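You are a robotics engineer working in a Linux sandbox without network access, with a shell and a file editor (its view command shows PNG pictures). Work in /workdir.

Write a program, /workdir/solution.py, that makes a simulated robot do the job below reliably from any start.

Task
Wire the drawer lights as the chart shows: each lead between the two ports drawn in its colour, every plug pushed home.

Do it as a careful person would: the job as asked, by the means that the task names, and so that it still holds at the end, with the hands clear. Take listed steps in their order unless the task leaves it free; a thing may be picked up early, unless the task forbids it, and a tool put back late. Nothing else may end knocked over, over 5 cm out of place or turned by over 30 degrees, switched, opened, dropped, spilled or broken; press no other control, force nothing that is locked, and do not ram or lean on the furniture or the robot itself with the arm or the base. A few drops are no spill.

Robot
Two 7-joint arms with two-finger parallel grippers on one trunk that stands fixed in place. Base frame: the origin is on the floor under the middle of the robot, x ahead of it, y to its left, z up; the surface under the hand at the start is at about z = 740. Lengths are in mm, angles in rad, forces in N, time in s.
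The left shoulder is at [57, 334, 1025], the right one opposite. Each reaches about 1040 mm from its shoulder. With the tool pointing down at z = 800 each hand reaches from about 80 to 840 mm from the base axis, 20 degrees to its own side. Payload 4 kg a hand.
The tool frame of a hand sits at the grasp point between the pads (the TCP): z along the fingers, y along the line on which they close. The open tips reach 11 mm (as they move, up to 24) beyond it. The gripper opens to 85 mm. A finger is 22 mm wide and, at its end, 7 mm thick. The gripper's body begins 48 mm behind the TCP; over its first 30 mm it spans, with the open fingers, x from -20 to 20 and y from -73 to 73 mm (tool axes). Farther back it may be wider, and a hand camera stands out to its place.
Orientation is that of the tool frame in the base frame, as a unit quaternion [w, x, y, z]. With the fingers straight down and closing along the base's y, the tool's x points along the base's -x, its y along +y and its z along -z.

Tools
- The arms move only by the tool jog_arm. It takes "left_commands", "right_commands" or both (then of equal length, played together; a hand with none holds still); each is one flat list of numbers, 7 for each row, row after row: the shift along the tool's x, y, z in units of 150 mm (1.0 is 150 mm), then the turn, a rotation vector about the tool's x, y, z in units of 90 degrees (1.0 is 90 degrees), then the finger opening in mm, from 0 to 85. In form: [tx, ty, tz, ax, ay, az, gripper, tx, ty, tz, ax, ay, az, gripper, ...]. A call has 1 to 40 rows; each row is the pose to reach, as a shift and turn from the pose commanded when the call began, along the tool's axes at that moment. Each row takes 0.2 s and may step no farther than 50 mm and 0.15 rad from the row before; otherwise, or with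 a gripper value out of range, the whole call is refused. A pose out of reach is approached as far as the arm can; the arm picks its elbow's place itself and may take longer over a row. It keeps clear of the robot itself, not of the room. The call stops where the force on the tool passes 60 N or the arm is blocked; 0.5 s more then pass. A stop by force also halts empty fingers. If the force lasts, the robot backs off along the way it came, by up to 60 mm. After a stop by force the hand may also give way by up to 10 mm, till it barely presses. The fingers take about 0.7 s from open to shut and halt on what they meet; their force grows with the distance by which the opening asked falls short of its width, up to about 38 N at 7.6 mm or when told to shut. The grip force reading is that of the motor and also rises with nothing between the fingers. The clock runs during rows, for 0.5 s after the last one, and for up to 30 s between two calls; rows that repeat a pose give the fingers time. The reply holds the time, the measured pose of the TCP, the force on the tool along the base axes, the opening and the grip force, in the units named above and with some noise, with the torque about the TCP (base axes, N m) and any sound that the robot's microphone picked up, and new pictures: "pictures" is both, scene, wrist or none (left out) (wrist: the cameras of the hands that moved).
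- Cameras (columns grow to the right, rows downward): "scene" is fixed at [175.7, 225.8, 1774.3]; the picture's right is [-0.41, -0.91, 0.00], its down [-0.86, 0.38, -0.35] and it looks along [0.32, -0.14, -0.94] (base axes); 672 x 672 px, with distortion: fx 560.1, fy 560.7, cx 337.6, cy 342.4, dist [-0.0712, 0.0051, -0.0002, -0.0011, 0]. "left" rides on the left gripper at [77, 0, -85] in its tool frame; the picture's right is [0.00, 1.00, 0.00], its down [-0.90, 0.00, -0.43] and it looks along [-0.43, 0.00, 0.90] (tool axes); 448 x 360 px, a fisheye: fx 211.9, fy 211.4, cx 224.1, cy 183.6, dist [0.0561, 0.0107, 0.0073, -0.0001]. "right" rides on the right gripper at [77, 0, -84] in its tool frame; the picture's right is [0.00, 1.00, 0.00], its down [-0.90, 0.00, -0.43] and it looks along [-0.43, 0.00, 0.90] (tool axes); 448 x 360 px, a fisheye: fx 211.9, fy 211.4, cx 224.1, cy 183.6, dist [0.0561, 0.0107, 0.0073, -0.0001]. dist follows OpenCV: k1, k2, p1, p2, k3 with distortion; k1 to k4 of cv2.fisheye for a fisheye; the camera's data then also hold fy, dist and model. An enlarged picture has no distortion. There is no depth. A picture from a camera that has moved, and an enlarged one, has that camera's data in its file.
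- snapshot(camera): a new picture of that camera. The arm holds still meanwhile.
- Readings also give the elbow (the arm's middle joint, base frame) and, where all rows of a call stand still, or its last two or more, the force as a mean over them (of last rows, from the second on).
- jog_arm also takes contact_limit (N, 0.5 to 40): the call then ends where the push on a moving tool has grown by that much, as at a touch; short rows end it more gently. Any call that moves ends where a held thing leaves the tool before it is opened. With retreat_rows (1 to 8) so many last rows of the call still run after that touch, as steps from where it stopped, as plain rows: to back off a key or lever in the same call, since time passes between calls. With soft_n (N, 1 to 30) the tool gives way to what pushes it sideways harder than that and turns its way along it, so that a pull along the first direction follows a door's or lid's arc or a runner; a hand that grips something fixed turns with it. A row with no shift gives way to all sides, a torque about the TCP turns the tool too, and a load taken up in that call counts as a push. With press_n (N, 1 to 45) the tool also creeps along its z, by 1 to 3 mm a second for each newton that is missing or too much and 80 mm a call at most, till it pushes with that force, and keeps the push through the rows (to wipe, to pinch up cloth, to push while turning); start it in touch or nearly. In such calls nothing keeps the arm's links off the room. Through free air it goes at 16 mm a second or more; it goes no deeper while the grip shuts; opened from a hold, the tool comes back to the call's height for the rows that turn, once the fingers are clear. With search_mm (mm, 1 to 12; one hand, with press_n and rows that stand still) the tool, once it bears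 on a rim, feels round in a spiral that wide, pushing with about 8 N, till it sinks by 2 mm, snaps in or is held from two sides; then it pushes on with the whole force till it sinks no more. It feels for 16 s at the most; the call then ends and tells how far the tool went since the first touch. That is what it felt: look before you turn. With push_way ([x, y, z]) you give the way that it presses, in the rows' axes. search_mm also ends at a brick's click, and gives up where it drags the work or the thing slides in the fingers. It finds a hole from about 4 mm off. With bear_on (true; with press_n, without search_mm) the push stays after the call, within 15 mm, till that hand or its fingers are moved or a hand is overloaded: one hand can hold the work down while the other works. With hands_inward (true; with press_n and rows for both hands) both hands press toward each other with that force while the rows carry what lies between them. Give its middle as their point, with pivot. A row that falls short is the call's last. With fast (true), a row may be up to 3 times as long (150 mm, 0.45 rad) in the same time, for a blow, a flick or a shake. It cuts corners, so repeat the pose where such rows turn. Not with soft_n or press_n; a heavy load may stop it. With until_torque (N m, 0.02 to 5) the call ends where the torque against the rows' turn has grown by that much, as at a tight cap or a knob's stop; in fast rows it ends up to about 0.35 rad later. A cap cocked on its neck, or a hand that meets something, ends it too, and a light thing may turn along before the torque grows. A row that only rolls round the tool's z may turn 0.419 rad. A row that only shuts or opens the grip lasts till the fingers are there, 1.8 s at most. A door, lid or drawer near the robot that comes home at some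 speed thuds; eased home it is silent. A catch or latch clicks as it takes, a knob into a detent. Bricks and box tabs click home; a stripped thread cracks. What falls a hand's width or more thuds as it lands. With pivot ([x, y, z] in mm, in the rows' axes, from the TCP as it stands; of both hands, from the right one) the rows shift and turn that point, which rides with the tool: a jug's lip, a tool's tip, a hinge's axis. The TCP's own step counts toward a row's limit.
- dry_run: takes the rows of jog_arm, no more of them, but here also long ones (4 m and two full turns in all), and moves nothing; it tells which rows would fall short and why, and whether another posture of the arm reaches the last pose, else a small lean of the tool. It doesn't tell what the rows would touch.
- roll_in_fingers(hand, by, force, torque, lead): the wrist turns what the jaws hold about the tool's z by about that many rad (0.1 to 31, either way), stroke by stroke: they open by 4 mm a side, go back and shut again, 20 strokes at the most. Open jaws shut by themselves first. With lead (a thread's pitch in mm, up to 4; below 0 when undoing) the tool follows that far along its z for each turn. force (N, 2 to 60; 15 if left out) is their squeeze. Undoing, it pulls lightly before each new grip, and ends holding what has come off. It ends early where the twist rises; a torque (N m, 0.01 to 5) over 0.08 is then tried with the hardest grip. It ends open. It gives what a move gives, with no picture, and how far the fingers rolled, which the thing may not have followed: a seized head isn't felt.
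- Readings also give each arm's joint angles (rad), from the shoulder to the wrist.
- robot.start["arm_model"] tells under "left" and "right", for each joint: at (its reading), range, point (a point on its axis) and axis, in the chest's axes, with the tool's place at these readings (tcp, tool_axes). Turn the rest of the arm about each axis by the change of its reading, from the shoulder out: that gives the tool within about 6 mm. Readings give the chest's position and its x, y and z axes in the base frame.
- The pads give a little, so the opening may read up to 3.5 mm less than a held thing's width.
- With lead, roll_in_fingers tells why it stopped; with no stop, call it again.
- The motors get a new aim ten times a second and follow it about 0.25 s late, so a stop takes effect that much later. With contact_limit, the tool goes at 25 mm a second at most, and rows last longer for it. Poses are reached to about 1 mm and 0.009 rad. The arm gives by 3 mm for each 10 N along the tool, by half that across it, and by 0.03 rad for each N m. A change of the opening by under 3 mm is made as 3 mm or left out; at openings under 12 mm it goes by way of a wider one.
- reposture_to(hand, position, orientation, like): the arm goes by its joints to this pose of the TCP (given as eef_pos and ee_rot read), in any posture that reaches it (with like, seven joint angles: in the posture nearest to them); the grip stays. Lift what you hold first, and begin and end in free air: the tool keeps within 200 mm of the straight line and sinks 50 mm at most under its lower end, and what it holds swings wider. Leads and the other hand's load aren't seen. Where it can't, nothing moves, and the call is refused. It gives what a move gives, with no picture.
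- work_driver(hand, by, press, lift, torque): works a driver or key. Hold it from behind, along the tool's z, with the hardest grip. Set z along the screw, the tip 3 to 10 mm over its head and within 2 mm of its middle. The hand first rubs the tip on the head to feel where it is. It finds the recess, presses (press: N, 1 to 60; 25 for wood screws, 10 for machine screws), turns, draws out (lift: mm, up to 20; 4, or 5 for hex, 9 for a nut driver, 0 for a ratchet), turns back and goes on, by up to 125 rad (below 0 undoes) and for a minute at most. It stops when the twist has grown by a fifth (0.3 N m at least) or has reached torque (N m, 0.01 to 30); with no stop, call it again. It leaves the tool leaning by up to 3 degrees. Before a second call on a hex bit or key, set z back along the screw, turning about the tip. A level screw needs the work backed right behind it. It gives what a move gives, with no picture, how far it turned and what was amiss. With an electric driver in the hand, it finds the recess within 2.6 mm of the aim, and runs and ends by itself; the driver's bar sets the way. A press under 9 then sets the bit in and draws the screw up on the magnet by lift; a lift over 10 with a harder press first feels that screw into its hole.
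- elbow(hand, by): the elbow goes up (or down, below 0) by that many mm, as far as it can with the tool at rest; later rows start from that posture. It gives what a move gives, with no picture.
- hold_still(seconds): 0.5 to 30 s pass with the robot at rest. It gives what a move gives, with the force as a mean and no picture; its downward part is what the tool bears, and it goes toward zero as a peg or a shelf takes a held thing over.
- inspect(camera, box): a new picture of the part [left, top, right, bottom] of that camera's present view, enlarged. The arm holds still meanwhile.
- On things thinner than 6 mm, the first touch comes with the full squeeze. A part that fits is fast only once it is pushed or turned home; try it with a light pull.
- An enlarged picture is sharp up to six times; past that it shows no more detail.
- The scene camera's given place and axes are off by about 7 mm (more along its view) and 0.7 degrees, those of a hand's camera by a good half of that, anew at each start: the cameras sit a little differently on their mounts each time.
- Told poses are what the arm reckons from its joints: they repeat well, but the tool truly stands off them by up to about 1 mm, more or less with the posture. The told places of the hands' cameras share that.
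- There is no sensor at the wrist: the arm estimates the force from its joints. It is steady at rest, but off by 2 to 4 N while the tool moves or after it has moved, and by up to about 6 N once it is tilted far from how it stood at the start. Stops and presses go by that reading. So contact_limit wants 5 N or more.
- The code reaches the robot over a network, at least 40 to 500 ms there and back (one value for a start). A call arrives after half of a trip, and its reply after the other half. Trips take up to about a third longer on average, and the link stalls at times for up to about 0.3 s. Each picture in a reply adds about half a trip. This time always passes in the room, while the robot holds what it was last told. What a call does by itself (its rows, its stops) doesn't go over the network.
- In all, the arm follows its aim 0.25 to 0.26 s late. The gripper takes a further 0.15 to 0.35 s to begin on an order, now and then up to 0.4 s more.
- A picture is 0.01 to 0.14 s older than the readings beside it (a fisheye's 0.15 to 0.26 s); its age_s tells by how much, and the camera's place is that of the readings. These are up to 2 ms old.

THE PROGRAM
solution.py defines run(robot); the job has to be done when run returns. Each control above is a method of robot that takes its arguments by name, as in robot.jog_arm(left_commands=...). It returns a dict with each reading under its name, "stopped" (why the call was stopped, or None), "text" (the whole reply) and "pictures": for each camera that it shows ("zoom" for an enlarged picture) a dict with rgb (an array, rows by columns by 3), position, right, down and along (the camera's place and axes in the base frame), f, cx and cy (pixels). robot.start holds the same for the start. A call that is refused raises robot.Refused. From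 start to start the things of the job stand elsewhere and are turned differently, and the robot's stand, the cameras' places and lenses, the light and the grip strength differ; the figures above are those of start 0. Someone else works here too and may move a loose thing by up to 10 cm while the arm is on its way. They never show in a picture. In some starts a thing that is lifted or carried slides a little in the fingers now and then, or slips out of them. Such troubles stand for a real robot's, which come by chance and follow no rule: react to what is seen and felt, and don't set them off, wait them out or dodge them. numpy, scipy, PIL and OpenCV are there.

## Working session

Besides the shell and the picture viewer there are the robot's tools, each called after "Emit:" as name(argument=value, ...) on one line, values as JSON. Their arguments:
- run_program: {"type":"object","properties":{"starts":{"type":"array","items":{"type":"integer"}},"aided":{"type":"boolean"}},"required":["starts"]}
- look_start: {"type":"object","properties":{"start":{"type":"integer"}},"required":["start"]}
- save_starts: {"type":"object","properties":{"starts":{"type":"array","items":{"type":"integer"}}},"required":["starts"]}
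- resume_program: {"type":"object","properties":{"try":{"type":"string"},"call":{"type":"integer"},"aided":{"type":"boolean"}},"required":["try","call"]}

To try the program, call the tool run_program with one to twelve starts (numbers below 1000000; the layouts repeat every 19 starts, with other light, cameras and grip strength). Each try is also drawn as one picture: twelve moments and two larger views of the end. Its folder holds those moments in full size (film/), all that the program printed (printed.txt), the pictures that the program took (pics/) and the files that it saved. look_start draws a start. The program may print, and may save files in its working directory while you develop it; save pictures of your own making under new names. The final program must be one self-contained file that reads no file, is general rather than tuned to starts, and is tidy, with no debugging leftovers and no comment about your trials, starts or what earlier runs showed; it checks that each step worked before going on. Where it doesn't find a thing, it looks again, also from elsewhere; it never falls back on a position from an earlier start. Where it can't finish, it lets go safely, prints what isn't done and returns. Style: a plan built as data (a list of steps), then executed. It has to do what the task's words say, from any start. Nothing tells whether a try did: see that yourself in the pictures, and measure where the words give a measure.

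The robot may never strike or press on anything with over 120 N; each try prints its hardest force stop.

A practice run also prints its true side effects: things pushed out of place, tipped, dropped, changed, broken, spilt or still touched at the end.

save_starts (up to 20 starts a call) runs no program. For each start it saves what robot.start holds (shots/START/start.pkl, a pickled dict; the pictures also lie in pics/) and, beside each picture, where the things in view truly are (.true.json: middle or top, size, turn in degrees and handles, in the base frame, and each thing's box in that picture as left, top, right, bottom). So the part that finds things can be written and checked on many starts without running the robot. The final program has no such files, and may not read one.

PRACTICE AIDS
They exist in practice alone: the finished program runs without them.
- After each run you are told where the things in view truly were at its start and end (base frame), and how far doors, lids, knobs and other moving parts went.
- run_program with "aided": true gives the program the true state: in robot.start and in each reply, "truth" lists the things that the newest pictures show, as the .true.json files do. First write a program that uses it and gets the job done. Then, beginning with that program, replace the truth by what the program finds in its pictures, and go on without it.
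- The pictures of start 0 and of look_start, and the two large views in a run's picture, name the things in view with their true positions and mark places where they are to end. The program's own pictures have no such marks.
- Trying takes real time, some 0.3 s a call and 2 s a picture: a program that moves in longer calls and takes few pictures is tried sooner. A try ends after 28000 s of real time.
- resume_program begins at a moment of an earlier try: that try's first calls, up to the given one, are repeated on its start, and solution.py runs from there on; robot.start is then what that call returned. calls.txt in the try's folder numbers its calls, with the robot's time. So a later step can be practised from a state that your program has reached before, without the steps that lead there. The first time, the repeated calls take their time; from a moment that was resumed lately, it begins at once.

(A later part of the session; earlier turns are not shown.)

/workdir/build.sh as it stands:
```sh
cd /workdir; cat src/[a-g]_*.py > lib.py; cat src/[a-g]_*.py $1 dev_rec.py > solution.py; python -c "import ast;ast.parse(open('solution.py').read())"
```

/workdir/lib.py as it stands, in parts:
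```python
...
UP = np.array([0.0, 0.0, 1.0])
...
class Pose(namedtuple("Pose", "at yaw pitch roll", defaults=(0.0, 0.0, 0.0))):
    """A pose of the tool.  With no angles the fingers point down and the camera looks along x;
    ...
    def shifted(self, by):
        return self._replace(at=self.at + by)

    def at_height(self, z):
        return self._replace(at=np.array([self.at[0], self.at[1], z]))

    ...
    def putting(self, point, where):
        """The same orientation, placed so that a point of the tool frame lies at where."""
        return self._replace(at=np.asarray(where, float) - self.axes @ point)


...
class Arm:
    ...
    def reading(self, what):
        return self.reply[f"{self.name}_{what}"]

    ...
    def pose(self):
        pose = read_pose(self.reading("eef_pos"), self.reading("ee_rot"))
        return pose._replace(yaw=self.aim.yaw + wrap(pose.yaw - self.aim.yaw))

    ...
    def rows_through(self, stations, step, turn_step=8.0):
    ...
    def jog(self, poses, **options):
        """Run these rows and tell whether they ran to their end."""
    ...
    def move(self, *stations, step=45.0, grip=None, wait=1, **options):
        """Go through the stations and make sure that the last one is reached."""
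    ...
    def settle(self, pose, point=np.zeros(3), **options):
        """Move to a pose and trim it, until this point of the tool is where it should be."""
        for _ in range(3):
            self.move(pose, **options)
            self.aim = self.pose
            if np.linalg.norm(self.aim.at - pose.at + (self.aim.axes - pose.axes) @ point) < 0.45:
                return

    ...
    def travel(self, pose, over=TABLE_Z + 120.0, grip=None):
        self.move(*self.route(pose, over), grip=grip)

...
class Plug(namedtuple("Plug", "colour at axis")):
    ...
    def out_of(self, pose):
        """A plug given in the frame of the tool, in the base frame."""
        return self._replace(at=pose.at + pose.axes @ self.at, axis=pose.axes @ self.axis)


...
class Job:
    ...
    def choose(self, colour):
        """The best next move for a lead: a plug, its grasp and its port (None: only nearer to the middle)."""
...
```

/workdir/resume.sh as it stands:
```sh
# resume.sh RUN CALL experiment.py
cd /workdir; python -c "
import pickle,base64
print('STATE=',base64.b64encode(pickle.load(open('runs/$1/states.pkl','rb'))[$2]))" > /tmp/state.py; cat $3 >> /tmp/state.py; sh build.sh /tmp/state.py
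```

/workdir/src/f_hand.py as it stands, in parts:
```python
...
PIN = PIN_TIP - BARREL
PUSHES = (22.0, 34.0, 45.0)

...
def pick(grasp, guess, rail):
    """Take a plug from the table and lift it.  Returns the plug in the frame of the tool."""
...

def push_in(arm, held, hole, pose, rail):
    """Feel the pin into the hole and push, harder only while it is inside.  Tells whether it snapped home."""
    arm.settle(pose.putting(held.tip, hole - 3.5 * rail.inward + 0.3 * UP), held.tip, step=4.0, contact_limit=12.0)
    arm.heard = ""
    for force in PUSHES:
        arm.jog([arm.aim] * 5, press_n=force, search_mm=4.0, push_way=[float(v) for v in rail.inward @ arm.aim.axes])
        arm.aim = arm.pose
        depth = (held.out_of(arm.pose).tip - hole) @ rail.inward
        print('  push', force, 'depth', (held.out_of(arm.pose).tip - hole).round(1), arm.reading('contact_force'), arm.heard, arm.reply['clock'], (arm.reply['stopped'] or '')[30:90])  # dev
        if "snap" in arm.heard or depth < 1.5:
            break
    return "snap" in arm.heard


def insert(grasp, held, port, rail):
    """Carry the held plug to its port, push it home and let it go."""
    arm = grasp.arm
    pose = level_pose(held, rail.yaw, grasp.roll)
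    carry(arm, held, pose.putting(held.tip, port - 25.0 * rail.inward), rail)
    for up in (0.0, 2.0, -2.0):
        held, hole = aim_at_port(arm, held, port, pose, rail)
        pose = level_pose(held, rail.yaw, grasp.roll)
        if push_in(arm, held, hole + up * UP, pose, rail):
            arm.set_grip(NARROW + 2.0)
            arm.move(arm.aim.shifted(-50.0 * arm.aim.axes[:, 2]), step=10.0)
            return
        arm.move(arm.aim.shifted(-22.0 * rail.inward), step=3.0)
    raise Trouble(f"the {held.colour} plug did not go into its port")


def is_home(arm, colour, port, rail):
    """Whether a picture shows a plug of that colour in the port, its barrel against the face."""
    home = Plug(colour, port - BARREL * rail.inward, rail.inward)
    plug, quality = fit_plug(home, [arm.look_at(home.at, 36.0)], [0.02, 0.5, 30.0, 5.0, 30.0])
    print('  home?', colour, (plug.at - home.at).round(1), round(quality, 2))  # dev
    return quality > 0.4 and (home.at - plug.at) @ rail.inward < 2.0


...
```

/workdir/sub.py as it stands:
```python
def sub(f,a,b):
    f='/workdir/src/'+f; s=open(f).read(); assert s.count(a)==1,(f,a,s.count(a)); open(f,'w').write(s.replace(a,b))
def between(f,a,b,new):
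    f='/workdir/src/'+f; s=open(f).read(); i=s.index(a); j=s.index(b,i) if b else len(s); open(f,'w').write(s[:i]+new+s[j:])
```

```bash
cd /workdir && cat src/c_ports.py src/d_colour.py
```

```text
# ---------------------------------------------------------------- the rail and its ports

def circle(radius, count, across):
    angles = np.linspace(0.0, 2.0 * np.pi, count, endpoint=False)[:, None]
    return radius * (np.cos(angles) * across + np.sin(angles) * UP)


def hole_middle(view, grey, near, inward):
    """The middle of the dark hole close to a point, in the upright plane through that point."""
    across = np.cross(UP, inward)
    u, v = np.meshgrid(np.arange(-5.0, 5.01, 0.125), np.arange(-5.0, 5.01, 0.125))
    radius = np.hypot(u, v)
    for _ in range(4):
        patch = view.sample(grey, near + u[..., None] * across + v[..., None] * UP)
        dark, pale = np.median(patch[radius < 1.5]), np.median(patch[(radius > 4.4) & (radius < 5.0)])
        weight = np.clip(2.0 * (pale - patch) / max(pale - dark, 1.0) - 0.5, 0.0, 1.0) * (radius < 5.0) + 1e-6
        near = near + across * np.average(u, weights=weight) + UP * np.average(v, weights=weight)
    return near


def port_likeness(view, grey, points, inward):
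    """For each point, up to 1: how cleanly a dark hole in a pale ring shows there."""
    across = np.cross(UP, inward)
    hole = view.sample(grey, points[:, None] + np.vstack([circle(r, 8, across) for r in (0.6, 1.5)]))
    ring = view.sample(grey, points[:, None] + np.vstack([circle(r, 16, across) for r in (4.9, 6.2)]))
    contrast = ring.mean(axis=1) - hole.mean(axis=1)
    margin = np.percentile(ring, 6, axis=1) - hole.max(axis=1)
    whole = view.sees(points[:, None] + circle(RING_RADIUS, 8, across)).all(axis=1)
    return margin / np.maximum(contrast, 1.0) * (contrast > 0.25 * ring.mean(axis=1) + 5.0) * whole


def find_ports(view, inward):
    """The ports in a picture, placed as if they were at their usual height."""
    grey = cv2.GaussianBlur(view.rgb.astype(np.float32).mean(axis=2), (0, 0), 0.6)
    spots = []
    for size in (1.2, 2.0, 3.3, 5.5, 9.0):
        dip = cv2.GaussianBlur(grey, (0, 0), 1.8 * size) - cv2.GaussianBlur(grey, (0, 0), size)
        spots.append(np.argwhere((dip == ndimage.maximum_filter(dip, int(3 * size) | 1)) & (dip > 3.0))[:, ::-1])
    spots = np.vstack(spots)
    spots = spots[view.rays(spots)[:, 2] < -0.2]
    if not len(spots):
        return []
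    points = view.on_plane(spots, (TABLE_Z + PORT_HEIGHT) * UP, UP)
    ports = []
    for point in points[port_likeness(view, grey, points, inward) > 0.2]:
        if all(np.linalg.norm(point - port) > 8.0 for port in ports):
            point = hole_middle(view, grey, point, inward)
            if port_likeness(view, grey, point[None], inward)[0] > 0.6:
                ports.append(point)
    return ports


class Rail:
    """The line on which the ports lie.  Places are given as (before, along): how far before the
    ports' faces, and how far to the left."""

    def __init__(self, points):
        points = np.array(points)
        self.origin = points.mean(axis=0)
        self.yaw = -np.degrees(np.arctan(np.polyfit(points[:, 1], points[:, 0], 1)[0]))
        self.inward, self.leftward = heading(self.yaw), heading(self.yaw + 90.0)
        self.table = self.origin[2] - PORT_HEIGHT

    def before(self, point):
        return (self.origin - point) @ self.inward

    def along(self, point):
        return point @ self.leftward

    def place(self, before, along, height):
        """The point at that place and that height over the table."""
        point = self.origin - before * self.inward + (along - self.along(self.origin)) * self.leftward
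        return point + (height - PORT_HEIGHT) * UP


def longest_row(points, tolerance):
    """The most points that lie on one line across the robot's front."""
    best = []
    for a, b in itertools.combinations(points, 2):
        if abs(a[1] - b[1]) > max(30.0, 3.0 * abs(a[0] - b[0])):
            normal = unit(np.cross(UP, b - a))
            row = [p for p in points if abs((p - a) @ normal) < tolerance]
            best = max(best, row, key=len)
    return best


def glimpse_rail(arm):
    """Find the rail roughly, from afar."""
    for x, y, height in ((400, 170, 200), (500, 120, 170), (330, 100, 200), (500, 270, 170), (580, 170, 200)):
        arm.travel(Pose(np.array([x, arm.side * y, TABLE_Z + height]), pitch=15.0))
        row = longest_row(find_ports(arm.zoom_ahead(-90, -44, 90, 136), heading(0.0)), 4.0)
        if len(row) >= 3:
            return Rail(row)
    raise Trouble("the rail of ports was not found")


def adjust(sightings, guesses, port_z=None):
    """Bundle adjustment: the error of the camera's mount and the places of the ports."""
    def misfit(x):
        places, out = x[6:].reshape(-1, 3), [x[:3] / 20.0, x[3:6] / 2.0]
        for picture, numbers, pixels in sightings:
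            view = View(picture, x[:6])
            scale = np.linalg.norm(places[numbers] - view.at, axis=1, keepdims=True) / view.f
            out.append(((view.project(places[numbers]) - pixels) * scale).ravel())
        return np.concatenate(out + [0.3 * (places[:, 2] - (port_z or np.median(places[:, 2])))])

    fit = least_squares(misfit, np.concatenate([np.zeros(6), np.ravel(guesses)]), loss="soft_l1", f_scale=0.3)
    return fit.x[:6], fit.x[6:].reshape(-1, 3)


def survey_rail(arm, stride=110.0):
    """Look along the rail as far as the arm reaches.  Returns the sightings and the ports' rough places."""
    rail = glimpse_rail(arm)
    arm.mount = np.zeros(6)
    sightings, guesses = [], []

    def station(along, yaw=0.0, pitch=15.0, distance=190.0):
        return arm.facing(rail.place(0.0, along, PORT_HEIGHT), distance, Pose(None, rail.yaw + yaw, pitch))

    def observe(pose, half):
        arm.travel(pose, over=TABLE_Z + 100.0)
        view = arm.zoom_ahead(-half, -half, half, half)
        seen = [p for p in find_ports(view, rail.inward) if abs(rail.before(p)) < 30.0]
        numbers = []
        for point in seen:
            gaps = [abs(rail.along(point - guess)) for guess in guesses] + [18.0]
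            numbers.append(int(np.argmin(gaps)))
            if numbers[-1] == len(guesses):
                guesses.append(point)
        if seen:
            sightings.append((view.picture, numbers, view.project(np.array(seen))))
        return seen

    centre = rail.along(rail.origin)
    for way in (arm.side, -arm.side):
        along = centre if way == arm.side else centre + way * stride
        while arm.side * along > -130.0 and not arm.overreach(station(along, pitch=22.0)):
            seen = observe(station(along, pitch=22.0 if arm.overreach(station(along)) else 15.0), 125)
            if len(guesses) >= 3:
                rail = Rail(longest_row(guesses, 8.0))
            if not any(way * (rail.along(p) - along) > 10.0 for p in seen):
                break
            along += way * stride
    middle = min((rail.along(g) for g in guesses), key=lambda along: abs(along - arm.side * 130.0))
    for yaw, pitch, distance in ((30, 25, 170), (30, 2, 200), (-30, 2, 200), (-30, 25, 170), (0, 28, 240)):
        observe(station(middle, yaw, pitch, distance), 90)
    return sightings, guesses


def calibrate(arm, sightings, guesses, port_z=None):
    """Set the arm's camera right and return the ports that it saw more than once."""
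    arm.mount, places = adjust(sightings, guesses, port_z)
    counts = Counter(number for _, numbers, _ in sightings for number in numbers)
    ports = longest_row([place for number, place in enumerate(places) if counts[number] > 1], 3.0)
    if len(ports) < 3:
        raise Trouble(f"the {arm.name} camera saw too few ports")
    return ports

# ---------------------------------------------------------------- colours and the chart

HUES = {"red": 2.0, "orange": 22.0, "yellow": 46.0, "green": 134.0, "blue": 221.0, "purple": 276.0}
COLOURS = [*HUES, "black"]


def disc(width):
    return cv2.getStructuringElement(cv2.MORPH_ELLIPSE, (width, width))


def balanced(rgb):
    """The picture scaled so that its grey background is (1, 1, 1)."""
    image = rgb.astype(np.float32) + 1.0
    pixels = image[::4, ::4].reshape(-1, 3)
    level = pixels.max(axis=1)
    grey = pixels.min(axis=1) > 0.62 * level
    grey &= level >= np.percentile(level[grey], 45) if grey.any() else True
    return image / (np.median(pixels[grey], axis=0) if grey.any() else np.float32(128.0))


def colour_strengths(image):
    """For each colour, how strongly each pixel of a balanced picture shows it (about 0.5 in full)."""
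    hue = cv2.cvtColor(image, cv2.COLOR_RGB2HSV)[..., 0]
    chroma = image.max(axis=2) - image.min(axis=2)
    vivid = chroma / (image.max(axis=2) + 0.12)
    gaps = np.array([np.abs(wrap(hue - value)) for value in HUES.values()])
    nearest = gaps.argmin(axis=0)
    strengths = {colour: vivid * (nearest == n) * (gaps[n] < 30.0) for n, colour in enumerate(HUES)}
    strengths["black"] = -0.5 * np.log(image.max(axis=2) + 2.0 * np.maximum(chroma - 0.1, 0.0) + 0.05)
    return strengths


def colour_shares(image, width):
    """For each colour, the share (0 to 1) of each pixel that it covers.  Black counts only where
    it is darker than its surroundings and at most width pixels across."""
    strengths, shares = colour_strengths(image), {}
    for colour in HUES:
        strong = strengths[colour][strengths[colour] > 0.2]
        full = max(np.percentile(strong, 85), 0.36) if len(strong) > 50 else 0.5
        shares[colour] = np.clip((strengths[colour] / full - 0.45) / 0.3, 0.0, 1.0)
    dark = strengths["black"]
    around = cv2.morphologyEx(np.maximum(dark, -0.03), cv2.MORPH_OPEN, disc(width))
    shares["black"] = np.clip((dark - around - 0.17) / 0.1, 0.0, 1.0)
    return shares


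def chart_order(view, count):
    """The colours of the chart's ports from left to right, or None.  Below the drawn devices a line
    across the sheet meets every lead twice; such lines are tried and the most common order wins."""
    image = cv2.GaussianBlur(view.rgb.astype(np.float32) + 1.0, (0, 0), 0.5)
    ground = cv2.morphologyEx(cv2.GaussianBlur(image, (0, 0), 0.8), cv2.MORPH_CLOSE, disc(11))
    level = ground.min(axis=2) * (ground.min(axis=2) > 0.65 * ground.max(axis=2))
    inked = image / ground
    strengths = colour_strengths(inked)
    ink = np.where(inked.max(axis=2) < 0.6, len(COLOURS), 0).astype(np.uint8)
    for number, colour in enumerate(HUES):
        ink[(strengths[colour] > 0.2) & (np.ptp(inked, axis=2) > 0.16)] = number + 1
    ink[level < 0.7 * np.percentile(level, 92)] = 255
    votes = Counter()
    for angle in range(-24, 25, 2):
        turn = cv2.getRotationMatrix2D((ink.shape[1] / 2, ink.shape[0] / 2), angle, 1.0)
        for row in cv2.warpAffine(ink, turn, ink.shape[::-1], flags=cv2.INTER_NEAREST):
            runs = [list(run) for marked, run in itertools.groupby(row.tolist(), bool) if marked]
            strokes = [255 if len(run) > 10 else max(set(run), key=run.count) for run in runs if len(run) > 1]
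            for first in range(len(strokes) - count + 1):
                order = strokes[first:first + count]
                if 255 not in order and all(order.count(number) == 2 for number in order):
                    votes[tuple(COLOURS[number - 1] for number in reversed(order))] += 1
    ranked = [*votes.most_common(2), (None, 0), (None, 0)]
    return ranked[0][0] if ranked[0][1] >= max(8, 3 * ranked[1][1]) else None
```

```bash
cd /workdir && cat src/e_plugs.py; cat dev_rec.py; cat mont.py sub.py calls.py; ls runs; nproc
```

```text
# ---------------------------------------------------------------- plugs in pictures

# A plug, along its axis from the middle of its barrel.
BARREL, BARREL_RADIUS, PIN_TIP, TAIL_END = 13.1, 6.35, 21.6, -23.6
CABLE_RADIUS = 2.0
BOARD_EDGE, TABLE_DEPTH = 10.0, 335.0    # before the ports: the rail's board ends, the table ends


class Plug(namedtuple("Plug", "colour at axis")):
    """The middle of a plug's barrel and the way its pin points."""

    @property
    def tip(self):
        return self.at + PIN_TIP * self.axis

    @property
    def yaw(self):
        return yaw_of(self.axis)

    def into(self, pose):
        """The plug in the frame of the tool."""
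        return self._replace(at=(self.at - pose.at) @ pose.axes, axis=self.axis @ pose.axes)

    def out_of(self, pose):
        """A plug given in the frame of the tool, in the base frame."""
        return self._replace(at=pose.at + pose.axes @ self.at, axis=pose.axes @ self.axis)


class TableMap:
    """A picture laid flat on the table at 1 mm a pixel: rows run along yaw, columns to its left."""

    def __init__(self, view, rail, middle, yaw, length, width):
        self.view, self.yaw = view, yaw
        ahead, aside = np.mgrid[-length:length + 1, -width:width + 1].astype(float)
        self.points = middle + ahead[..., None] * heading(yaw) + aside[..., None] * heading(yaw + 90.0)
        shrink = view.f / np.linalg.norm(middle - view.at)
        image = cv2.GaussianBlur(balanced(view.rgb), (0, 0), max(0.3, 0.3 * shrink))
        self.seen = view.sees_past_fingers(self.points)
        before = rail.before(self.points)
        bare = self.seen & (before > BOARD_EDGE) & (before < TABLE_DEPTH)
        flat = np.where(bare[..., None], view.sample(image, self.points), np.float32(1.0))
        self.shares = {colour: share.astype(np.float32) for colour, share in colour_shares(flat, 31).items()}

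    def shows(self, point, margin=18.0):
        return bool(self.view.sees_past_fingers(point + margin * np.array([heading(a) for a in range(0, 360, 45)])).all())

    def near(self, plug):
        """For each pixel, how far it lies ahead of the plug's middle and how far beside its axis."""
        offset = self.points - plug.at
        return offset @ heading(plug.yaw), np.abs(offset @ heading(plug.yaw + 90.0))

    def cables_round(self, plug):
        """The share of each pixel that is covered by cables and plugs other than this plug."""
        ahead, aside = self.near(plug)
        itself = ((np.abs(ahead) < BARREL + 3.0) & (aside < BARREL_RADIUS + 2.0)
                  | (ahead > -50.0) & (ahead < PIN_TIP + 2.0) & (aside < 6.0))
        return np.max([share * ~itself if colour in (plug.colour, "black") else share
                       for colour, share in self.shares.items()], axis=0)

    def clutter(self, plug):
        """The area of cable that lies over the plug's barrel and the area under the fingers that take it."""
        ahead, aside = self.near(plug)
        cables = self.cables_round(plug)
        over = cables[(ahead > -17.0) & (ahead < 12.0) & (aside < BARREL_RADIUS - 0.5)].sum()
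        return float(over), float(cables[(ahead > -17.0) & (ahead < 11.0) & (aside < 19.0)].sum())


def plug_pattern(angle):
    """Weights that answer to a plug on the map which points angle degrees left of the rows' way."""
    rows, columns = np.mgrid[-26:27, -26:27]
    c, s = np.cos(np.radians(angle)), np.sin(np.radians(angle))
    ahead, aside = rows * c + columns * s, np.abs(columns * c - rows * s)
    zones = ((1.0, (np.abs(ahead) < 12.5) & (aside < 5.5)),
             (-0.3, (np.abs(ahead) < 13.0) & (aside > 8.0) & (aside < 11.0)),
             (0.35, (ahead < -14.0) & (ahead > -24.0) & (aside < 2.6)),
             (-0.15, (ahead < -17.0) & (ahead > -24.0) & (aside > 5.5) & (aside < 8.0)),
             (-0.4, (ahead > 15.5) & (ahead < 22.0) & (aside < 5.5)))
    return sum(weight * zone / zone.sum() for weight, zone in zones).astype(np.float32)


PATTERNS = {angle: plug_pattern(angle) for angle in range(0, 360, 10)}


def find_plugs(flat, colour, least=0.9):
    """The plugs of one colour on a map, the clearest first, each with its score."""
    share = flat.shares[colour]
    thick = cv2.blur(share, (9, 9)) > 0.6
    if not thick.any():
        return []
    rows, columns = np.nonzero(thick)
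    window = np.s_[max(rows.min() - 35, 0):rows.max() + 36, max(columns.min() - 35, 0):columns.max() + 36]
    scores = np.array([cv2.filter2D(share[window], -1, pattern, borderType=cv2.BORDER_CONSTANT)
                       for pattern in PATTERNS.values()])
    best = scores.max(axis=0) * ndimage.binary_erosion(flat.seen[window], iterations=16, border_value=1)
    found = []
    while best.max() > least:
        spot = np.unravel_index(best.argmax(), best.shape)
        axis = heading(flat.yaw + list(PATTERNS)[scores[:, spot[0], spot[1]].argmax()])
        plug = Plug(colour, flat.points[window][spot], axis)
        found.append((plug, float(best.max())))
        offset = flat.points[window] - plug.at
        best[(np.abs(offset @ axis) < 24.0) & (np.abs(offset @ np.cross(UP, axis)) < 10.0)] = 0.0
    return found


# Rows (along, radius, normal along, normal outward) on the surface of the barrel and of the tail.
FLANK = [(along, BARREL_RADIUS, 0.0, 1.0) for along in np.arange(-11.0, 11.1, 2.0)]
TAIL = [(along, 2.75 + 0.136 * (along - TAIL_END), -0.135, 0.99) for along in np.arange(-22.5, -15.9, 0.8)]


def plug_outline(plug, eye, flanks=True):
    """Points on a plug's outline as seen from the eye, and the outward normal at each."""
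    sight = unit(plug.at - eye)
    aside = unit(np.cross(plug.axis, sight))
    away = np.cross(aside, plug.axis)
    slant = (plug.axis @ sight) / (away @ sight)
    points, normals = [], []
    for along, radius, lean, out in FLANK * flanks + TAIL:
        ray = plug.at + along * plug.axis - eye
        cosine = np.clip((-lean * (plug.axis @ ray) - out * radius) / (out * (away @ ray)), -1.0, 1.0)
        for side in (-1.0, 1.0):
            radial = cosine * away + side * np.sqrt(1.0 - cosine ** 2) * aside
            points.append(plug.at + along * plug.axis + radius * radial)
            normals.append(lean * plug.axis + out * radial)
    for end, fillet in ((1.0, 1.2), (-1.0, 1.2)):
        half = -np.sign(end * slant)
        for angle in np.radians(np.arange(-66.0, 67.0, 6.0)):
            radial = half * np.cos(angle) * away + np.sin(angle) * aside
            if end < 0.0 and abs(np.sin(angle)) * BARREL_RADIUS < 4.6:
                continue
            rim = plug.at + end * (BARREL - fillet) * plug.axis + (BARREL_RADIUS - fillet) * radial
            ray = unit(rim - eye)
            normal = unit(abs(radial @ ray) * end * plug.axis + abs(plug.axis @ ray) * radial)
            points.append(rim + fillet * normal)
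            normals.append(normal)
    return np.array(points), np.array(normals)


def edge_offsets(view, strength, points, normals, reach):
    """How far out along each normal the colour ends, and how sure (0 to 1) that edge is."""
    steps = np.arange(-reach - 0.6, reach + 0.65, 0.1)
    lines = points[:, None] + steps[:, None] * normals[:, None]
    fall = -10.0 * ndimage.gaussian_filter1d(view.sample(strength, lines), 2.0, axis=1, order=1)[:, 6:-6]
    where = (fall * np.exp(-0.7 * (steps[6:-6] / reach) ** 2)).argmax(axis=1)
    steepness = fall[np.arange(len(points)), where]
    return steps[6:-6][where], np.clip((steepness - 0.05) / 0.12, 0.0, 1.0) * view.sees(points)


def fit_plug(guess, views, stiffness, flanks=True):
    """Fit the plug's outline to its edges in the views.  Stiffness weighs leaving the guess: shifts
    ahead, aside and up, then swings of the pin aside and up (mm at the tip).  Blur may make the
    outline swell in each view.  Returns the plug and the share of its outline that was found."""
    aside = unit(np.cross(UP, guess.axis))
    frame = np.array([guess.axis, aside, np.cross(guess.axis, aside)])
    strengths = [cv2.GaussianBlur(colour_strengths(balanced(v.rgb))[guess.colour], (0, 0), 1.0) for v in views]
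    stiffness = np.diag([*stiffness] + [1.0] * len(views))
    state, plug = np.zeros(len(stiffness)), guess
    for reach in (5.0, 4.0, 3.0, 2.0, 1.5, 1.0, 0.7, 0.7):
        slopes, offsets, weights = [], [], []
        for view, strength, swell in zip(views, strengths, np.eye(len(views))):
            points, normals = plug_outline(plug, view.at, flanks)
            offset, sure = edge_offsets(view, strength, points + (swell @ state[5:]) * normals, normals, reach)
            lever = ((points - plug.at) @ plug.axis / PIN_TIP)[:, None]
            slopes.append(np.hstack([normals @ frame.T, lever * (normals @ frame[1:].T), np.tile(swell, (len(points), 1))]))
            offsets.append(offset)
            weights.append(sure)
        slopes, offsets, weights = np.vstack(slopes), np.concatenate(offsets), np.concatenate(weights)
        change, firm = np.zeros(len(state)), stiffness + np.diag([0.0] * 5 + [300.0 * (reach > 1.0)] * len(views))
        for tolerance in (0.6, 0.25, 0.25, 0.25, 0.25):
            weighted = slopes.T * weights / (1.0 + ((offsets - slopes @ change) / (reach * tolerance)) ** 2)
            change = np.linalg.solve(weighted @ slopes + firm, weighted @ offsets - firm @ state)
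        state = state + change
        plug = guess._replace(at=guess.at + state[:3] @ frame, axis=unit(guess.axis + state[3:5] @ frame[1:] / PIN_TIP))
    fit_plug.state, fit_plug.left = state, offsets - slopes @ change  # dev
    return plug, float(np.mean((weights > 0.3) & (np.abs(offsets - slopes @ change) < 0.4)))


import pickle,builtins,base64,copy,sys,types
def _dump(job):
    d={k:v for k,v in job.__dict__.items() if k not in('left','right','arms')}
    def plain(v):
        if isinstance(v,Rail): return ('Rail',v.__dict__)
        if isinstance(v,tuple) and hasattr(v,'_fields'): return ('nt',type(v).__name__,[plain(x) for x in v])
        if isinstance(v,list): return [plain(x) for x in v]
        if isinstance(v,dict): return {k:plain(x) for k,x in v.items()}
        return copy.deepcopy(v)
    arms=[{k:(dict(v,rgb=np.zeros(v['rgb'].shape[:2]+(0,))) if k=='lens' else v) for k,v in a.__dict__.items() if k not in('robot','reply')} for a in job.arms]
    return pickle.dumps((plain(d),plain(arms)))
def _load(blob,robot):
    def back(v):
        if isinstance(v,tuple) and v[:1]==('Rail',):
            r=Rail.__new__(Rail); r.__dict__.update(v[1]); return r
        if isinstance(v,tuple) and v[:1]==('nt',): return globals()[v[1]](*[back(x) for x in v[2]])
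        if isinstance(v,list): return [back(x) for x in v]
        if isinstance(v,dict): return {k:back(x) for k,x in v.items()}
        return v
    d,arms=map(back,pickle.loads(base64.b64decode(blob)))
    job=Job.__new__(Job); job.__dict__.update(d); job.arms=[]
    for s in arms:
        a=Arm.__new__(Arm); a.__dict__.update(s); a.robot=robot; job.arms.append(a)
    job.left,job.right=job.arms; _JOB[:]=[job]
    r=robot.hold_still(seconds=0.5)
    for a in job.arms: a.reply=r
    return job
_JOB=[]
_init=Job.__init__
def _init2(s,r): _init(s,r); _JOB[:]=[s]
Job.__init__=_init2
class _Rec:
    def __init__(s,r): s.r=r; s.start=r.start; s.Refused=r.Refused; s.log=[('start',{},s.strip(r.start))]; s.states={}
    def strip(s,r):
        r=dict(r); r['pictures']={k:{a:(b if a!='rgb' else cv2.imencode('.png',b)[1]) for a,b in p.items()} for k,p in (r.get('pictures') or {}).items()}; return r
    def __getattr__(s,n):
        def f(**kw):
            if _JOB: s.states[len(s.log)-1]=_dump(_JOB[0])
            try: r=getattr(s.r,n)(**kw)
            except s.r.Refused as e:
                s.log.append((n,kw,{'refused':str(e)})); raise
            s.log.append((n,kw,s.strip(r))); return r
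        return f
_run=run
def run(robot):
    rec=_Rec(robot); globals()['REC']=rec
    def pr(*a,**k):
        builtins.print(f'[{len(rec.log)-1}]',*a,file=open('dev.txt','a'),**k)
        if str(a[0]).startswith(('Not done','All leads')): builtins.print(*a)
    globals()['print']=pr
    try: (experiment(_load(STATE,rec)) if 'STATE' in globals() else _run(rec))
    finally:
        pickle.dump(rec.log,open('rec.pkl','wb')); pickle.dump(rec.states,open('states.pkl','wb'))
import sys,pickle,numpy as np,cv2
def mont(ims,cols):
    h=max(i.shape[0] for i in ims); w=max(i.shape[1] for i in ims)
    rows=(len(ims)+cols-1)//cols
    o=np.zeros((rows*h,cols*w,3),np.uint8)
    for k,i in enumerate(ims):
        o[k//cols*h:k//cols*h+i.shape[0],k%cols*w:k%cols*w+i.shape[1]]=i
    return o
def save(n,im): cv2.imwrite(n,im[...,::-1])
def load(n): return cv2.imread(n)[...,::-1].copy()
def S(i): return pickle.load(open(f'/workdir/shots/{i}/start.pkl','rb'))
import glob
def lastrun():
    return sorted(glob.glob('/workdir/runs/*'),key=lambda s:int(s.split('/')[-1].split('_')[0]))[-1]
def LOG(r=None): return pickle.load(open((r or lastrun())+'/log.pkl','rb'))
def fit(im,w=448): return cv2.resize(im,(w,int(im.shape[0]*w/im.shape[1])),interpolation=cv2.INTER_AREA)
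def REC(r):
    L=pickle.load(open(f'/workdir/runs/{r}/rec.pkl','rb'))
    return L
def pic(e,k='zoom'):
    p=dict(e[2]['pictures'][k]); p['rgb']=cv2.imdecode(p['rgb'],1); return p
def tag(im,t):
    im=im.copy(); cv2.putText(im,str(t),(4,16),0,.55,(0,0,0),3); cv2.putText(im,str(t),(4,16),0,.55,(255,255,0),1); return im
import re
def mounts(r):
    txt=open(f'/workdir/runs/{r}/dev.txt').read()
    return {h:np.array([float(x) for x in m.split()]) for h,m in re.findall(r'(left|right) mount \[(.*?)\]',txt)}
def sub(f,a,b):
    f='/workdir/src/'+f; s=open(f).read(); assert s.count(a)==1,(f,a,s.count(a)); open(f,'w').write(s.replace(a,b))
def between(f,a,b,new):
    f='/workdir/src/'+f; s=open(f).read(); i=s.index(a); j=s.index(b,i) if b else len(s); open(f,'w').write(s[:i]+new+s[j:])
import sys
from mont import *
L=REC(sys.argv[1])
for i in range(int(sys.argv[2]),min(int(sys.argv[3])+1,len(L))):
    n,kw,r=L[i]
    h='left' if ('left_commands' in kw or kw.get('hand')=='left' or kw.get('camera')=='left') else 'right'
    o={k:v for k,v in kw.items() if 'commands' not in k and k not in('hand','camera','box')}
    if 'clock' in r and h+'_eef_pos' in r:
        c=kw.get(h+'_commands',[]); extra=[l for l in r['text'].splitlines() if l.startswith(('heard','note')) or 'short' in l]
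        print(i,n,h[0],len(c)//7,o,r['clock'],r[h+'_eef_pos'],'F',r[h+'_contact_force'],'op',r[h+'_opening'],(r[h+'_joint angles'],r[h+'_elbow']) if len(sys.argv)>4 else '',(r['stopped'] or '')[:150],extra or '')
    else: print(i,n,h[0],r.get('text','')[:200] if n!='inspect' else '')
002_start0
003_start0
004_start1
004_start10
004_start3
005_start0
006_start0
007_start10
007_start6
007_start7
008_start15
008_start2
009_start15
009_start18
010_start15
011_start0
012_start0
013_start0
014_start0
015_start0
015_start6
016_start0
2
```

```bash
cd /workdir && ls runs/015_start6 runs/015_start6/film | head -40; cat runs/015_start6/printed.txt | head -40; ls shots; ls shots/6; cat shots/6/pics/*scene*.true.json | head -c 1500
```

```text
runs/015_start6:
calls.txt
dev.txt
film
film.png
pics
printed.txt
rec.pkl
solution.py
states.pkl

runs/015_start6/film:
00_0s.png
01_45s.png
02_96s.png
03_139s.png
04_202s.png
05_315s.png
06_481s.png
07_735s.png
08_863s.png
09_1010s.png
10_1250s.png
11_1470s.png
Not done: plug 2 of the purple lead
0
1
10
11
12
13
14
15
16
17
18
2
3
4
5
6
7
8
9
pics
start.pkl
{"time_s": 0.0, "things": [{"name": "orange lead", "centre": [395.0, 66.0, 743.0], "corners": [[328.0, 38.0, 742.0], [484.0, 65.0, 746.0], [473.0, 109.0, 746.0], [324.0, 70.0, 742.0]], "top_z": 746.0, "box": [307, 327, 349, 411]}, {"name": "orange plug", "centre": [493.0, 114.0, 746.0], "size": [13.0, 13.0, 46.0], "yaw": -76.0, "tilt": 90, "foot_top_z": [740.0, 753.0], "box": [323, 306, 332, 328]}, {"name": "orange plug", "centre": [505.0, 70.0, 746.0], "size": [13.0, 13.0, 46.0], "yaw": -76.0, "tilt": 90, "foot_top_z": [740.0, 753.0], "box": [345, 310, 354, 332]}, {"name": "red lead", "centre": [296.0, 316.0, 744.0], "corners": [[378.0, 281.0, 747.0], [385.0, 326.0, 746.0], [232.0, 345.0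, 742.0], [221.0, 309.0, 744.0]], "top_z": 747.0, "box": [158, 319, 225, 398]}, {"name": "red plug", "centre": [406.0, 323.0, 746.0], "size": [13.0, 13.0, 46.0], "yaw": -99.0, "tilt": 90, "foot_top_z": [740.0, 753.0], "box": [205, 302, 221, 321]}, {"name": "red plug", "centre": [399.0, 278.0, 747.0], "size": [13.0, 13.0, 46.0], "yaw": -99.0, "tilt": 89, "foot_top_z": [739.0, 754.0], "box": [223, 314, 239, 333]}, {"name": "yellow lead", "centre": [311.0, -74.0, 744.0], "corners": [[382.0, -131.0, 746.0], [402.0, -78.0, 746.0], [254.0, -32.0, 746.0], [239.0, -60.0, 742.0]], "top_z": 746.0, "box": [340, 400, 419, 476]}, {"name": "yellow plug", "centre": [422.0, -84.0, 746.0], "size": [13.0, 13.0, 46.0], "yaw": -108.0, "tilt": 90, "foot_top_z": [739.0, 754.0], "box": [396, 383, 413, 401]}, {"name
```

View /workdir/runs/015_start6/film.png

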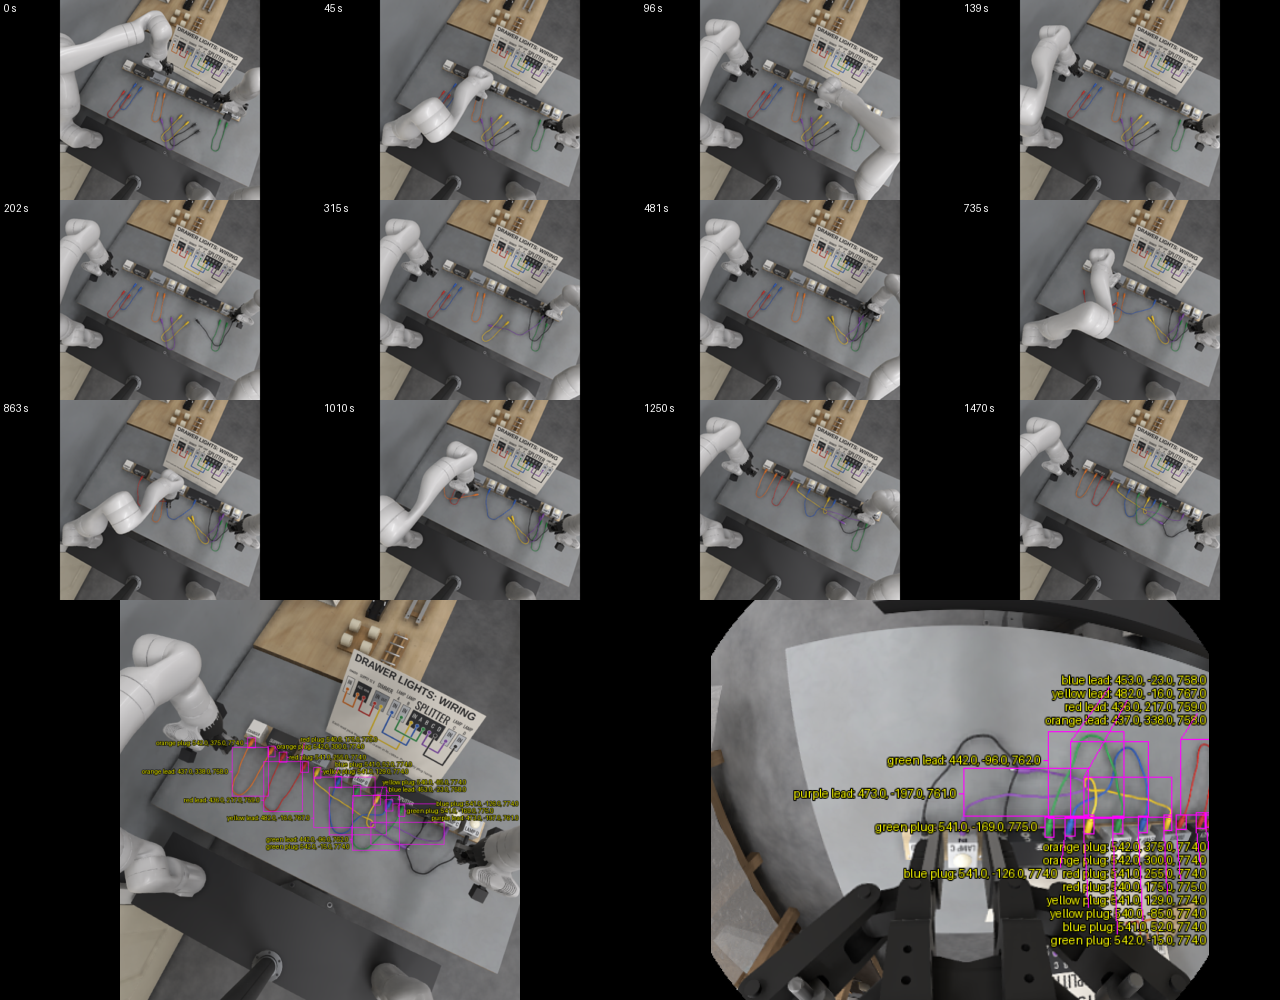

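```bash
cd /workdir && grep -E "STEP|take|:" runs/015_start6/dev.txt | cut -c1-170 | head -90
```

```text
[0] STEP readying the arms
[8] STEP finding the ports with the left hand
[47] STEP finding the ports with the right hand
[87] STEP reading the chart
[90] STEP finding the leads
[104] STEP plug 1 of the black lead
[108]  take black [ 381. -218.  746.] right [-40.   0.   0.] port 13 clock 156.0
[130]   push 45.0 depth [ 7.6  0.1 -2.3] [-3.0, -0.2, 0.6] heard: snap 215.0  it sank and bears again, or is held from two sides; the com
[134] STEP plug 2 of the black lead
[138]  take black [ 444. -194.  746.] right [60.  0.  0.] port 11 clock 223.9
[158]   push 22.0 depth [ 8.5 -0.2 -0.3] [-0.5, 1.9, -1.3] heard: snap 257.1  it sank and bears again, or is held from two sides; the com
[162] STEP plug 1 of the purple lead
[166]  take purple [381. -41. 746.] right [30.  0.  0.] port 12 clock 266.1
[200] plug 1 of the purple lead: the right arm fell short of [ 520. -324.  794.]
[210]  take purple [344. -58. 746.] right [90.  0.  0.] port 12 clock 405.1
[239]   push 22.0 depth [ 8.6  0.1 -4.2] [0.1, 1.7, 0.2] heard: snap 505.5  it sank and bears again, or is held from two sides; the com
[243] STEP plug 2 of the purple lead
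[247]  take purple [ 526. -319.  746.] right [10.  0.  0.] port 10 clock 514.2
[254] plug 2 of the purple lead: the right arm fell short of [ 518. -319.  788.]
[259]  take purple [ 526. -319.  746.] right [10.  0.  0.] port 10 clock 527.6
[266] plug 2 of the purple lead: the right arm fell short of [ 518. -319.  788.]
[271]  take purple [ 487. -322.  746.] right [180.   0.   0.] port 10 clock 540.6
[274] plug 2 of the purple lead: the purple plug does not lie as it seemed
[278]  take purple [ 524. -318.  746.] right [10.  0.  0.] port 10 clock 555.3
[285] plug 2 of the purple lead: the right arm fell short of [ 518. -319.  788.]
[290]  take purple [ 488. -323.  746.] right [180.   0.   0.] port 10 clock 568.0
[293] plug 2 of the purple lead: the purple plug does not lie as it seemed
[297]  take purple [ 488. -323.  746.] right [180.   0.   0.] port 10 clock 582.8
[300] plug 2 of the purple lead: the purple plug does not lie as it seemed
[321]  take purple [ 532. -328.  746.] right [-10.   0.   0.] port 10 clock 618.9
[328] plug 2 of the purple lead: the right arm fell short of [ 518. -319.  788.]
[364]  take purple [ 409. -287.  746.] right [-10.   0.   0.] port 10 clock 671.8
[367] plug 2 of the purple lead: no purple plug lies where it was seen
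[367] STEP plug 1 of the blue lead
[372]  take blue [480. 233. 746.] left [-10.   0.  -0.] port 8 clock 680.9
[390]   push 22.0 depth [ 8.5 -0.4  0.4] [-3.2, 0.5, 0.4] heard: snap 722.5 it sank and bears again, or is held from two sides; the comm
[394] STEP plug 2 of the blue lead
[398]  take blue [428. 188. 746.] left [80.  0. -0.] port 5 clock 731.7
[420]   push 22.0 depth [ 9.  -0.1 -0.6] [-2.7, -0.4, 1.3] heard: snap 771.6 it sank and bears again, or is held from two sides; the comm
[424] STEP plug 1 of the red lead
[428]  take red [413. 315. 746.] left [60.  0. -0.] port 2 clock 780.5
[446]   push 22.0 depth [ 8.9 -0.3 -0.8] [-4.3, 0.5, 2.2] heard: snap 813.8 it sank and bears again, or is held from two sides; the comm
[450] STEP plug 2 of the red lead
[454]  take red [476.  24. 746.] left [-50.   0.  -0.] port 3 clock 822.8
[466] plug 2 of the red lead: the fingers shut to 0 mm, not on the red plug alone
[471]  take red [466.  20. 746.] left [-70.   0.  -0.] port 3 clock 845.0
[505]   push 45.0 depth [ 6.6 -0.2 -4.6] [-4.3, 1.0, 0.9] heard: snap 952.4 it sank and bears again, or is held from two sides; the comm
[509] STEP plug 1 of the orange lead
[513]  take orange [497. 112. 746.] left [20.  0. -0.] port 0 clock 960.9
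[533]   push 22.0 depth [ 8.5 -0.2 -0.2] [-2.8, -0.1, 1.2] heard: snap 1000.4 it sank and bears again, or is held from two sides; the comm
[537] STEP plug 2 of the orange lead
[541]  take orange [488. 119. 746.] left [-50.   0.  -0.] port 1 clock 1009.5
[571]   push 22.0 depth [10.1 -0.3 -6.2] [-2.5, 0.9, 2.6] heard: snap 1085.9 it sank and bears again, or is held from two sides; the comm
[575] STEP plug 1 of the yellow lead
[581]  take yellow [ 434. -143.  746.] left [60.  0. -0.] port 4 clock 1093.2
[591] plug 1 of the yellow lead: the left arm was stopped: stopped in row 8 (left hand): the force on the tool changed by as much as was asked; the commanded pose now lie
[597]  take yellow [ 449. -159.  746.] right [40.  0.  0.] port 7 clock 1121.2
[621]   push 45.0 depth [ 7.7 -0.1 -2. ] [-2.4, 0.1, -0.2] heard: snap 1186.5  it sank and bears again, or is held from two sides; the com
[625] STEP plug 2 of the yellow lead
[630]  take yellow [415. -58. 746.] left [130.   0.  -0.] port 4 clock 1117.9
[650]   push 22.0 depth [ 7.8  0.3 -1.2] [-1.8, 0.8, 1.4] heard: snap 1237.9 it sank and bears again, or is held from two sides; the comm
[654] STEP plug 1 of the green lead
[659]  take green [ 503. -335.  746.] right [-0.  0.  0.] port 6 clock 1248.0
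[669] plug 1 of the green lead: the right arm was stopped: stopped in row 5 (right hand): the force on the tool changed by as much as was asked; the commanded pose now li
[674]  take green [ 507. -373.  746.] right [-0.  0.  0.] port 9 clock 1264.7
[688] plug 1 of the green lead: the green plug has shifted in the fingers
[696]  take green [ 472. -338.  746.] right [-10.   0.   0.] port 6 clock 1298.5
[726]   push 22.0 depth [ 9.3 -0.4 -5.6] [-0.4, 1.5, 1.2] heard: snap 1383.5  it sank and bears again, or is held from two sides; the com
[730] STEP plug 2 of the green lead
[734]  take green [ 479. -285.  746.] right [-60.   0.   0.] port 9 clock 1392.5
[746] plug 2 of the green lead: the green plug has shifted in the fingers
[754]  take green [ 439. -278.  746.] right [-70.   0.   0.] port 9 clock 1424.7
[776]   push 22.0 depth [ 8.3 -0.4  0.8] [-1.3, 3.2, -1.0] heard: snap 1462.4  it sank and bears again, or is held from two sides; the com
[780] STEP clearing the hands
[781] Not done: plug 2 of the purple lead
```

```bash
cd /workdir && cp -r src src_015 && cat > /tmp/ed.py <<'EOF'
from sub import *
between('f_hand.py','def push_in(','def insert(','''def push_in(arm, held, hole, pose, rail):
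    """Bring the pin into the hole and push, harder only once it is inside.  Tells whether it snapped home."""
    def tip():
        return held.out_of(arm.pose).tip

    def depth():
        return (tip() - hole) @ rail.inward

    def push(force):
        goal = pose.putting(held.tip, hole + (max(depth(), 1.0) + GIVE * force) * rail.inward)
        arm.jog(arm.rows_through([goal], 2.0) + [goal])
        print('  push', force, 'tip', (tip() - hole).round(1), arm.reading('contact_force'), np.round(arm.pose[1:], 1), arm.heard, arm.reply['clock'])  # dev

    def ease(back=0.0):
        arm.jog(arm.rows_through([pose.putting(held.tip, hole + (depth() - back) * rail.inward)], 4.0))

    arm.settle(pose.putting(held.tip, hole - 3.0 * rail.inward + 0.2 * UP), held.tip, step=4.0, contact_limit=12.0)
    arm.heard = ""
    push(12.0)
    if depth() < ENTERED:
        ease(1.5)
        arm.jog([arm.aim] * 5, press_n=10.0, search_mm=4.0, push_way=[float(v) for v in rail.inward @ arm.aim.axes])
        arm.aim = arm.pose
        print('  search', 'tip', (tip() - hole).round(1), arm.reading('contact_force'), np.round(arm.pose[1:], 1), arm.heard, arm.reply['clock'], (arm.reply['stopped'] or '')[:90])  # dev
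        hole = tip() - depth() * rail.inward
        ease()
    for force in PUSHES:
        if "snap" not in arm.heard and depth() > ENTERED:
            push(force)
    if "snap" in arm.heard:
        push(14.0)
    ease()
    print('  eased', (tip() - hole).round(1), arm.reading('contact_force'))  # dev
    return "snap" in arm.heard


''')
sub('f_hand.py','PUSHES = (22.0, 34.0, 45.0)','''GIVE = 0.5                # mm by which the arm gives for each N of a push
ENTERED = 3.0             # a pin this deep is inside its hole
PUSHES = (20.0, 27.0, 34.0, 42.0)''')
EOF
python /tmp/ed.py
cat > x5.py <<'EOF'

def experiment(job):
    robot=job.left.robot
    def show(t,colour):
        r=robot.snapshot(camera='scene')
        print(t,[(x['name'],x['centre'],x.get('yaw'),x.get('tilt'),x.get('corners')) for x in r['truth'] if x['name'].startswith(colour)] if isinstance(r['truth'],list) else [(x['name'],x['centre'],x.get('yaw'),x.get('tilt')) for x in r['truth']['things'] if x['name'].startswith(colour)])
        robot.snapshot(camera='left')
    colour='green'
    plug,grasp,number=job.choose(colour)
    print(plug,grasp[1:],number)
    held=pick(grasp,plug,job.rail)
    arm=grasp.arm
    job.left.travel(Pose(np.array([400.,60.,900.]),-90.,50.))
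    show('lifted',colour)
    for h in (110,160,210,260,310,360,410):
        arm.move(arm.aim.at_height(740+19+h),step=15.)
        show(h,colour)
    arm.move(arm.aim._replace(yaw=0.).shifted([-20,0,0]))
    for h in (310,260,210,160,110,60):
        arm.move(arm.aim.at_height(740+19+h),step=15.)
        show(h,colour)
EOF
sh resume.sh 015_start6 104 x5.py
```

```text
(no output)
```

Emit:
resume_program(try="015_start6", call=104, aided=true)

```text
start 6: the program ran to its end; ended at 209 s after 62 calls; force stops 0; side effects: lr green lead a is still touched; picture: runs/017_start6/film.png
truly, at the start (base frame, mm): orange lead middle [395.0, 66.0, 743.0]; orange plug middle [493.0, 114.0, 746.0], turned -76.0 degrees; orange plug middle [505.0, 70.0, 746.0], turned -76.0 degrees; red lead middle [296.0, 316.0, 744.0]; red plug middle [406.0, 323.0, 746.0], turned -99.0 degrees; red plug middle [399.0, 278.0, 747.0], turned -99.0 degrees; yellow lead middle [311.0, -74.0, 744.0]; yellow plug middle [422.0, -84.0, 746.0], turned -108.0 degrees; yellow plug middle [401.0, -139.0, 746.0], turned -113.0 degrees; blue lead middle [376.0, 273.0, 743.0]; blue plug middle [485.0, 279.0, 746.0], turned -99.0 degrees; blue plug middle [478.0, 233.0, 746.0], turned -99.0 degrees; green lead middle [394.0, -354.0, 743.0]; green plug middle [500.0, -327.0, 746.0], turned -88.0 degrees; green plug middle [502.0, -373.0, 746.0], turned -88.0 degrees; purple lead middle [274.0, -73.0, 746.0]
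truly, at the end (base frame, mm): orange lead middle [395.0, 66.0, 743.0]; orange plug middle [493.0, 114.0, 746.0], turned -76.0 degrees; orange plug middle [505.0, 70.0, 746.0], turned -76.0 degrees; red lead middle [296.0, 316.0, 744.0]; red plug middle [406.0, 323.0, 746.0], turned -99.0 degrees; red plug middle [399.0, 278.0, 747.0], turned -99.0 degrees; yellow lead middle [311.0, -74.0, 744.0]; yellow plug middle [422.0, -84.0, 746.0], turned -108.0 degrees; yellow plug middle [401.0, -139.0, 746.0], turned -113.0 degrees; blue lead middle [376.0, 273.0, 743.0]; green lead middle [374.0, -327.0, 756.0]; green plug middle [480.0, -327.0, 797.0], turned -90.0 degrees; green plug middle [466.0, -387.0, 747.0], turned -109.0 degrees; purple lead middle [274.0, -73.0, 746.0]; purple plug middle [346.0, 12.0, 746.0], turned -49.0 degrees; purple plug middle [380.0, -41.0, 747.0], turned -64.0 degrees
```

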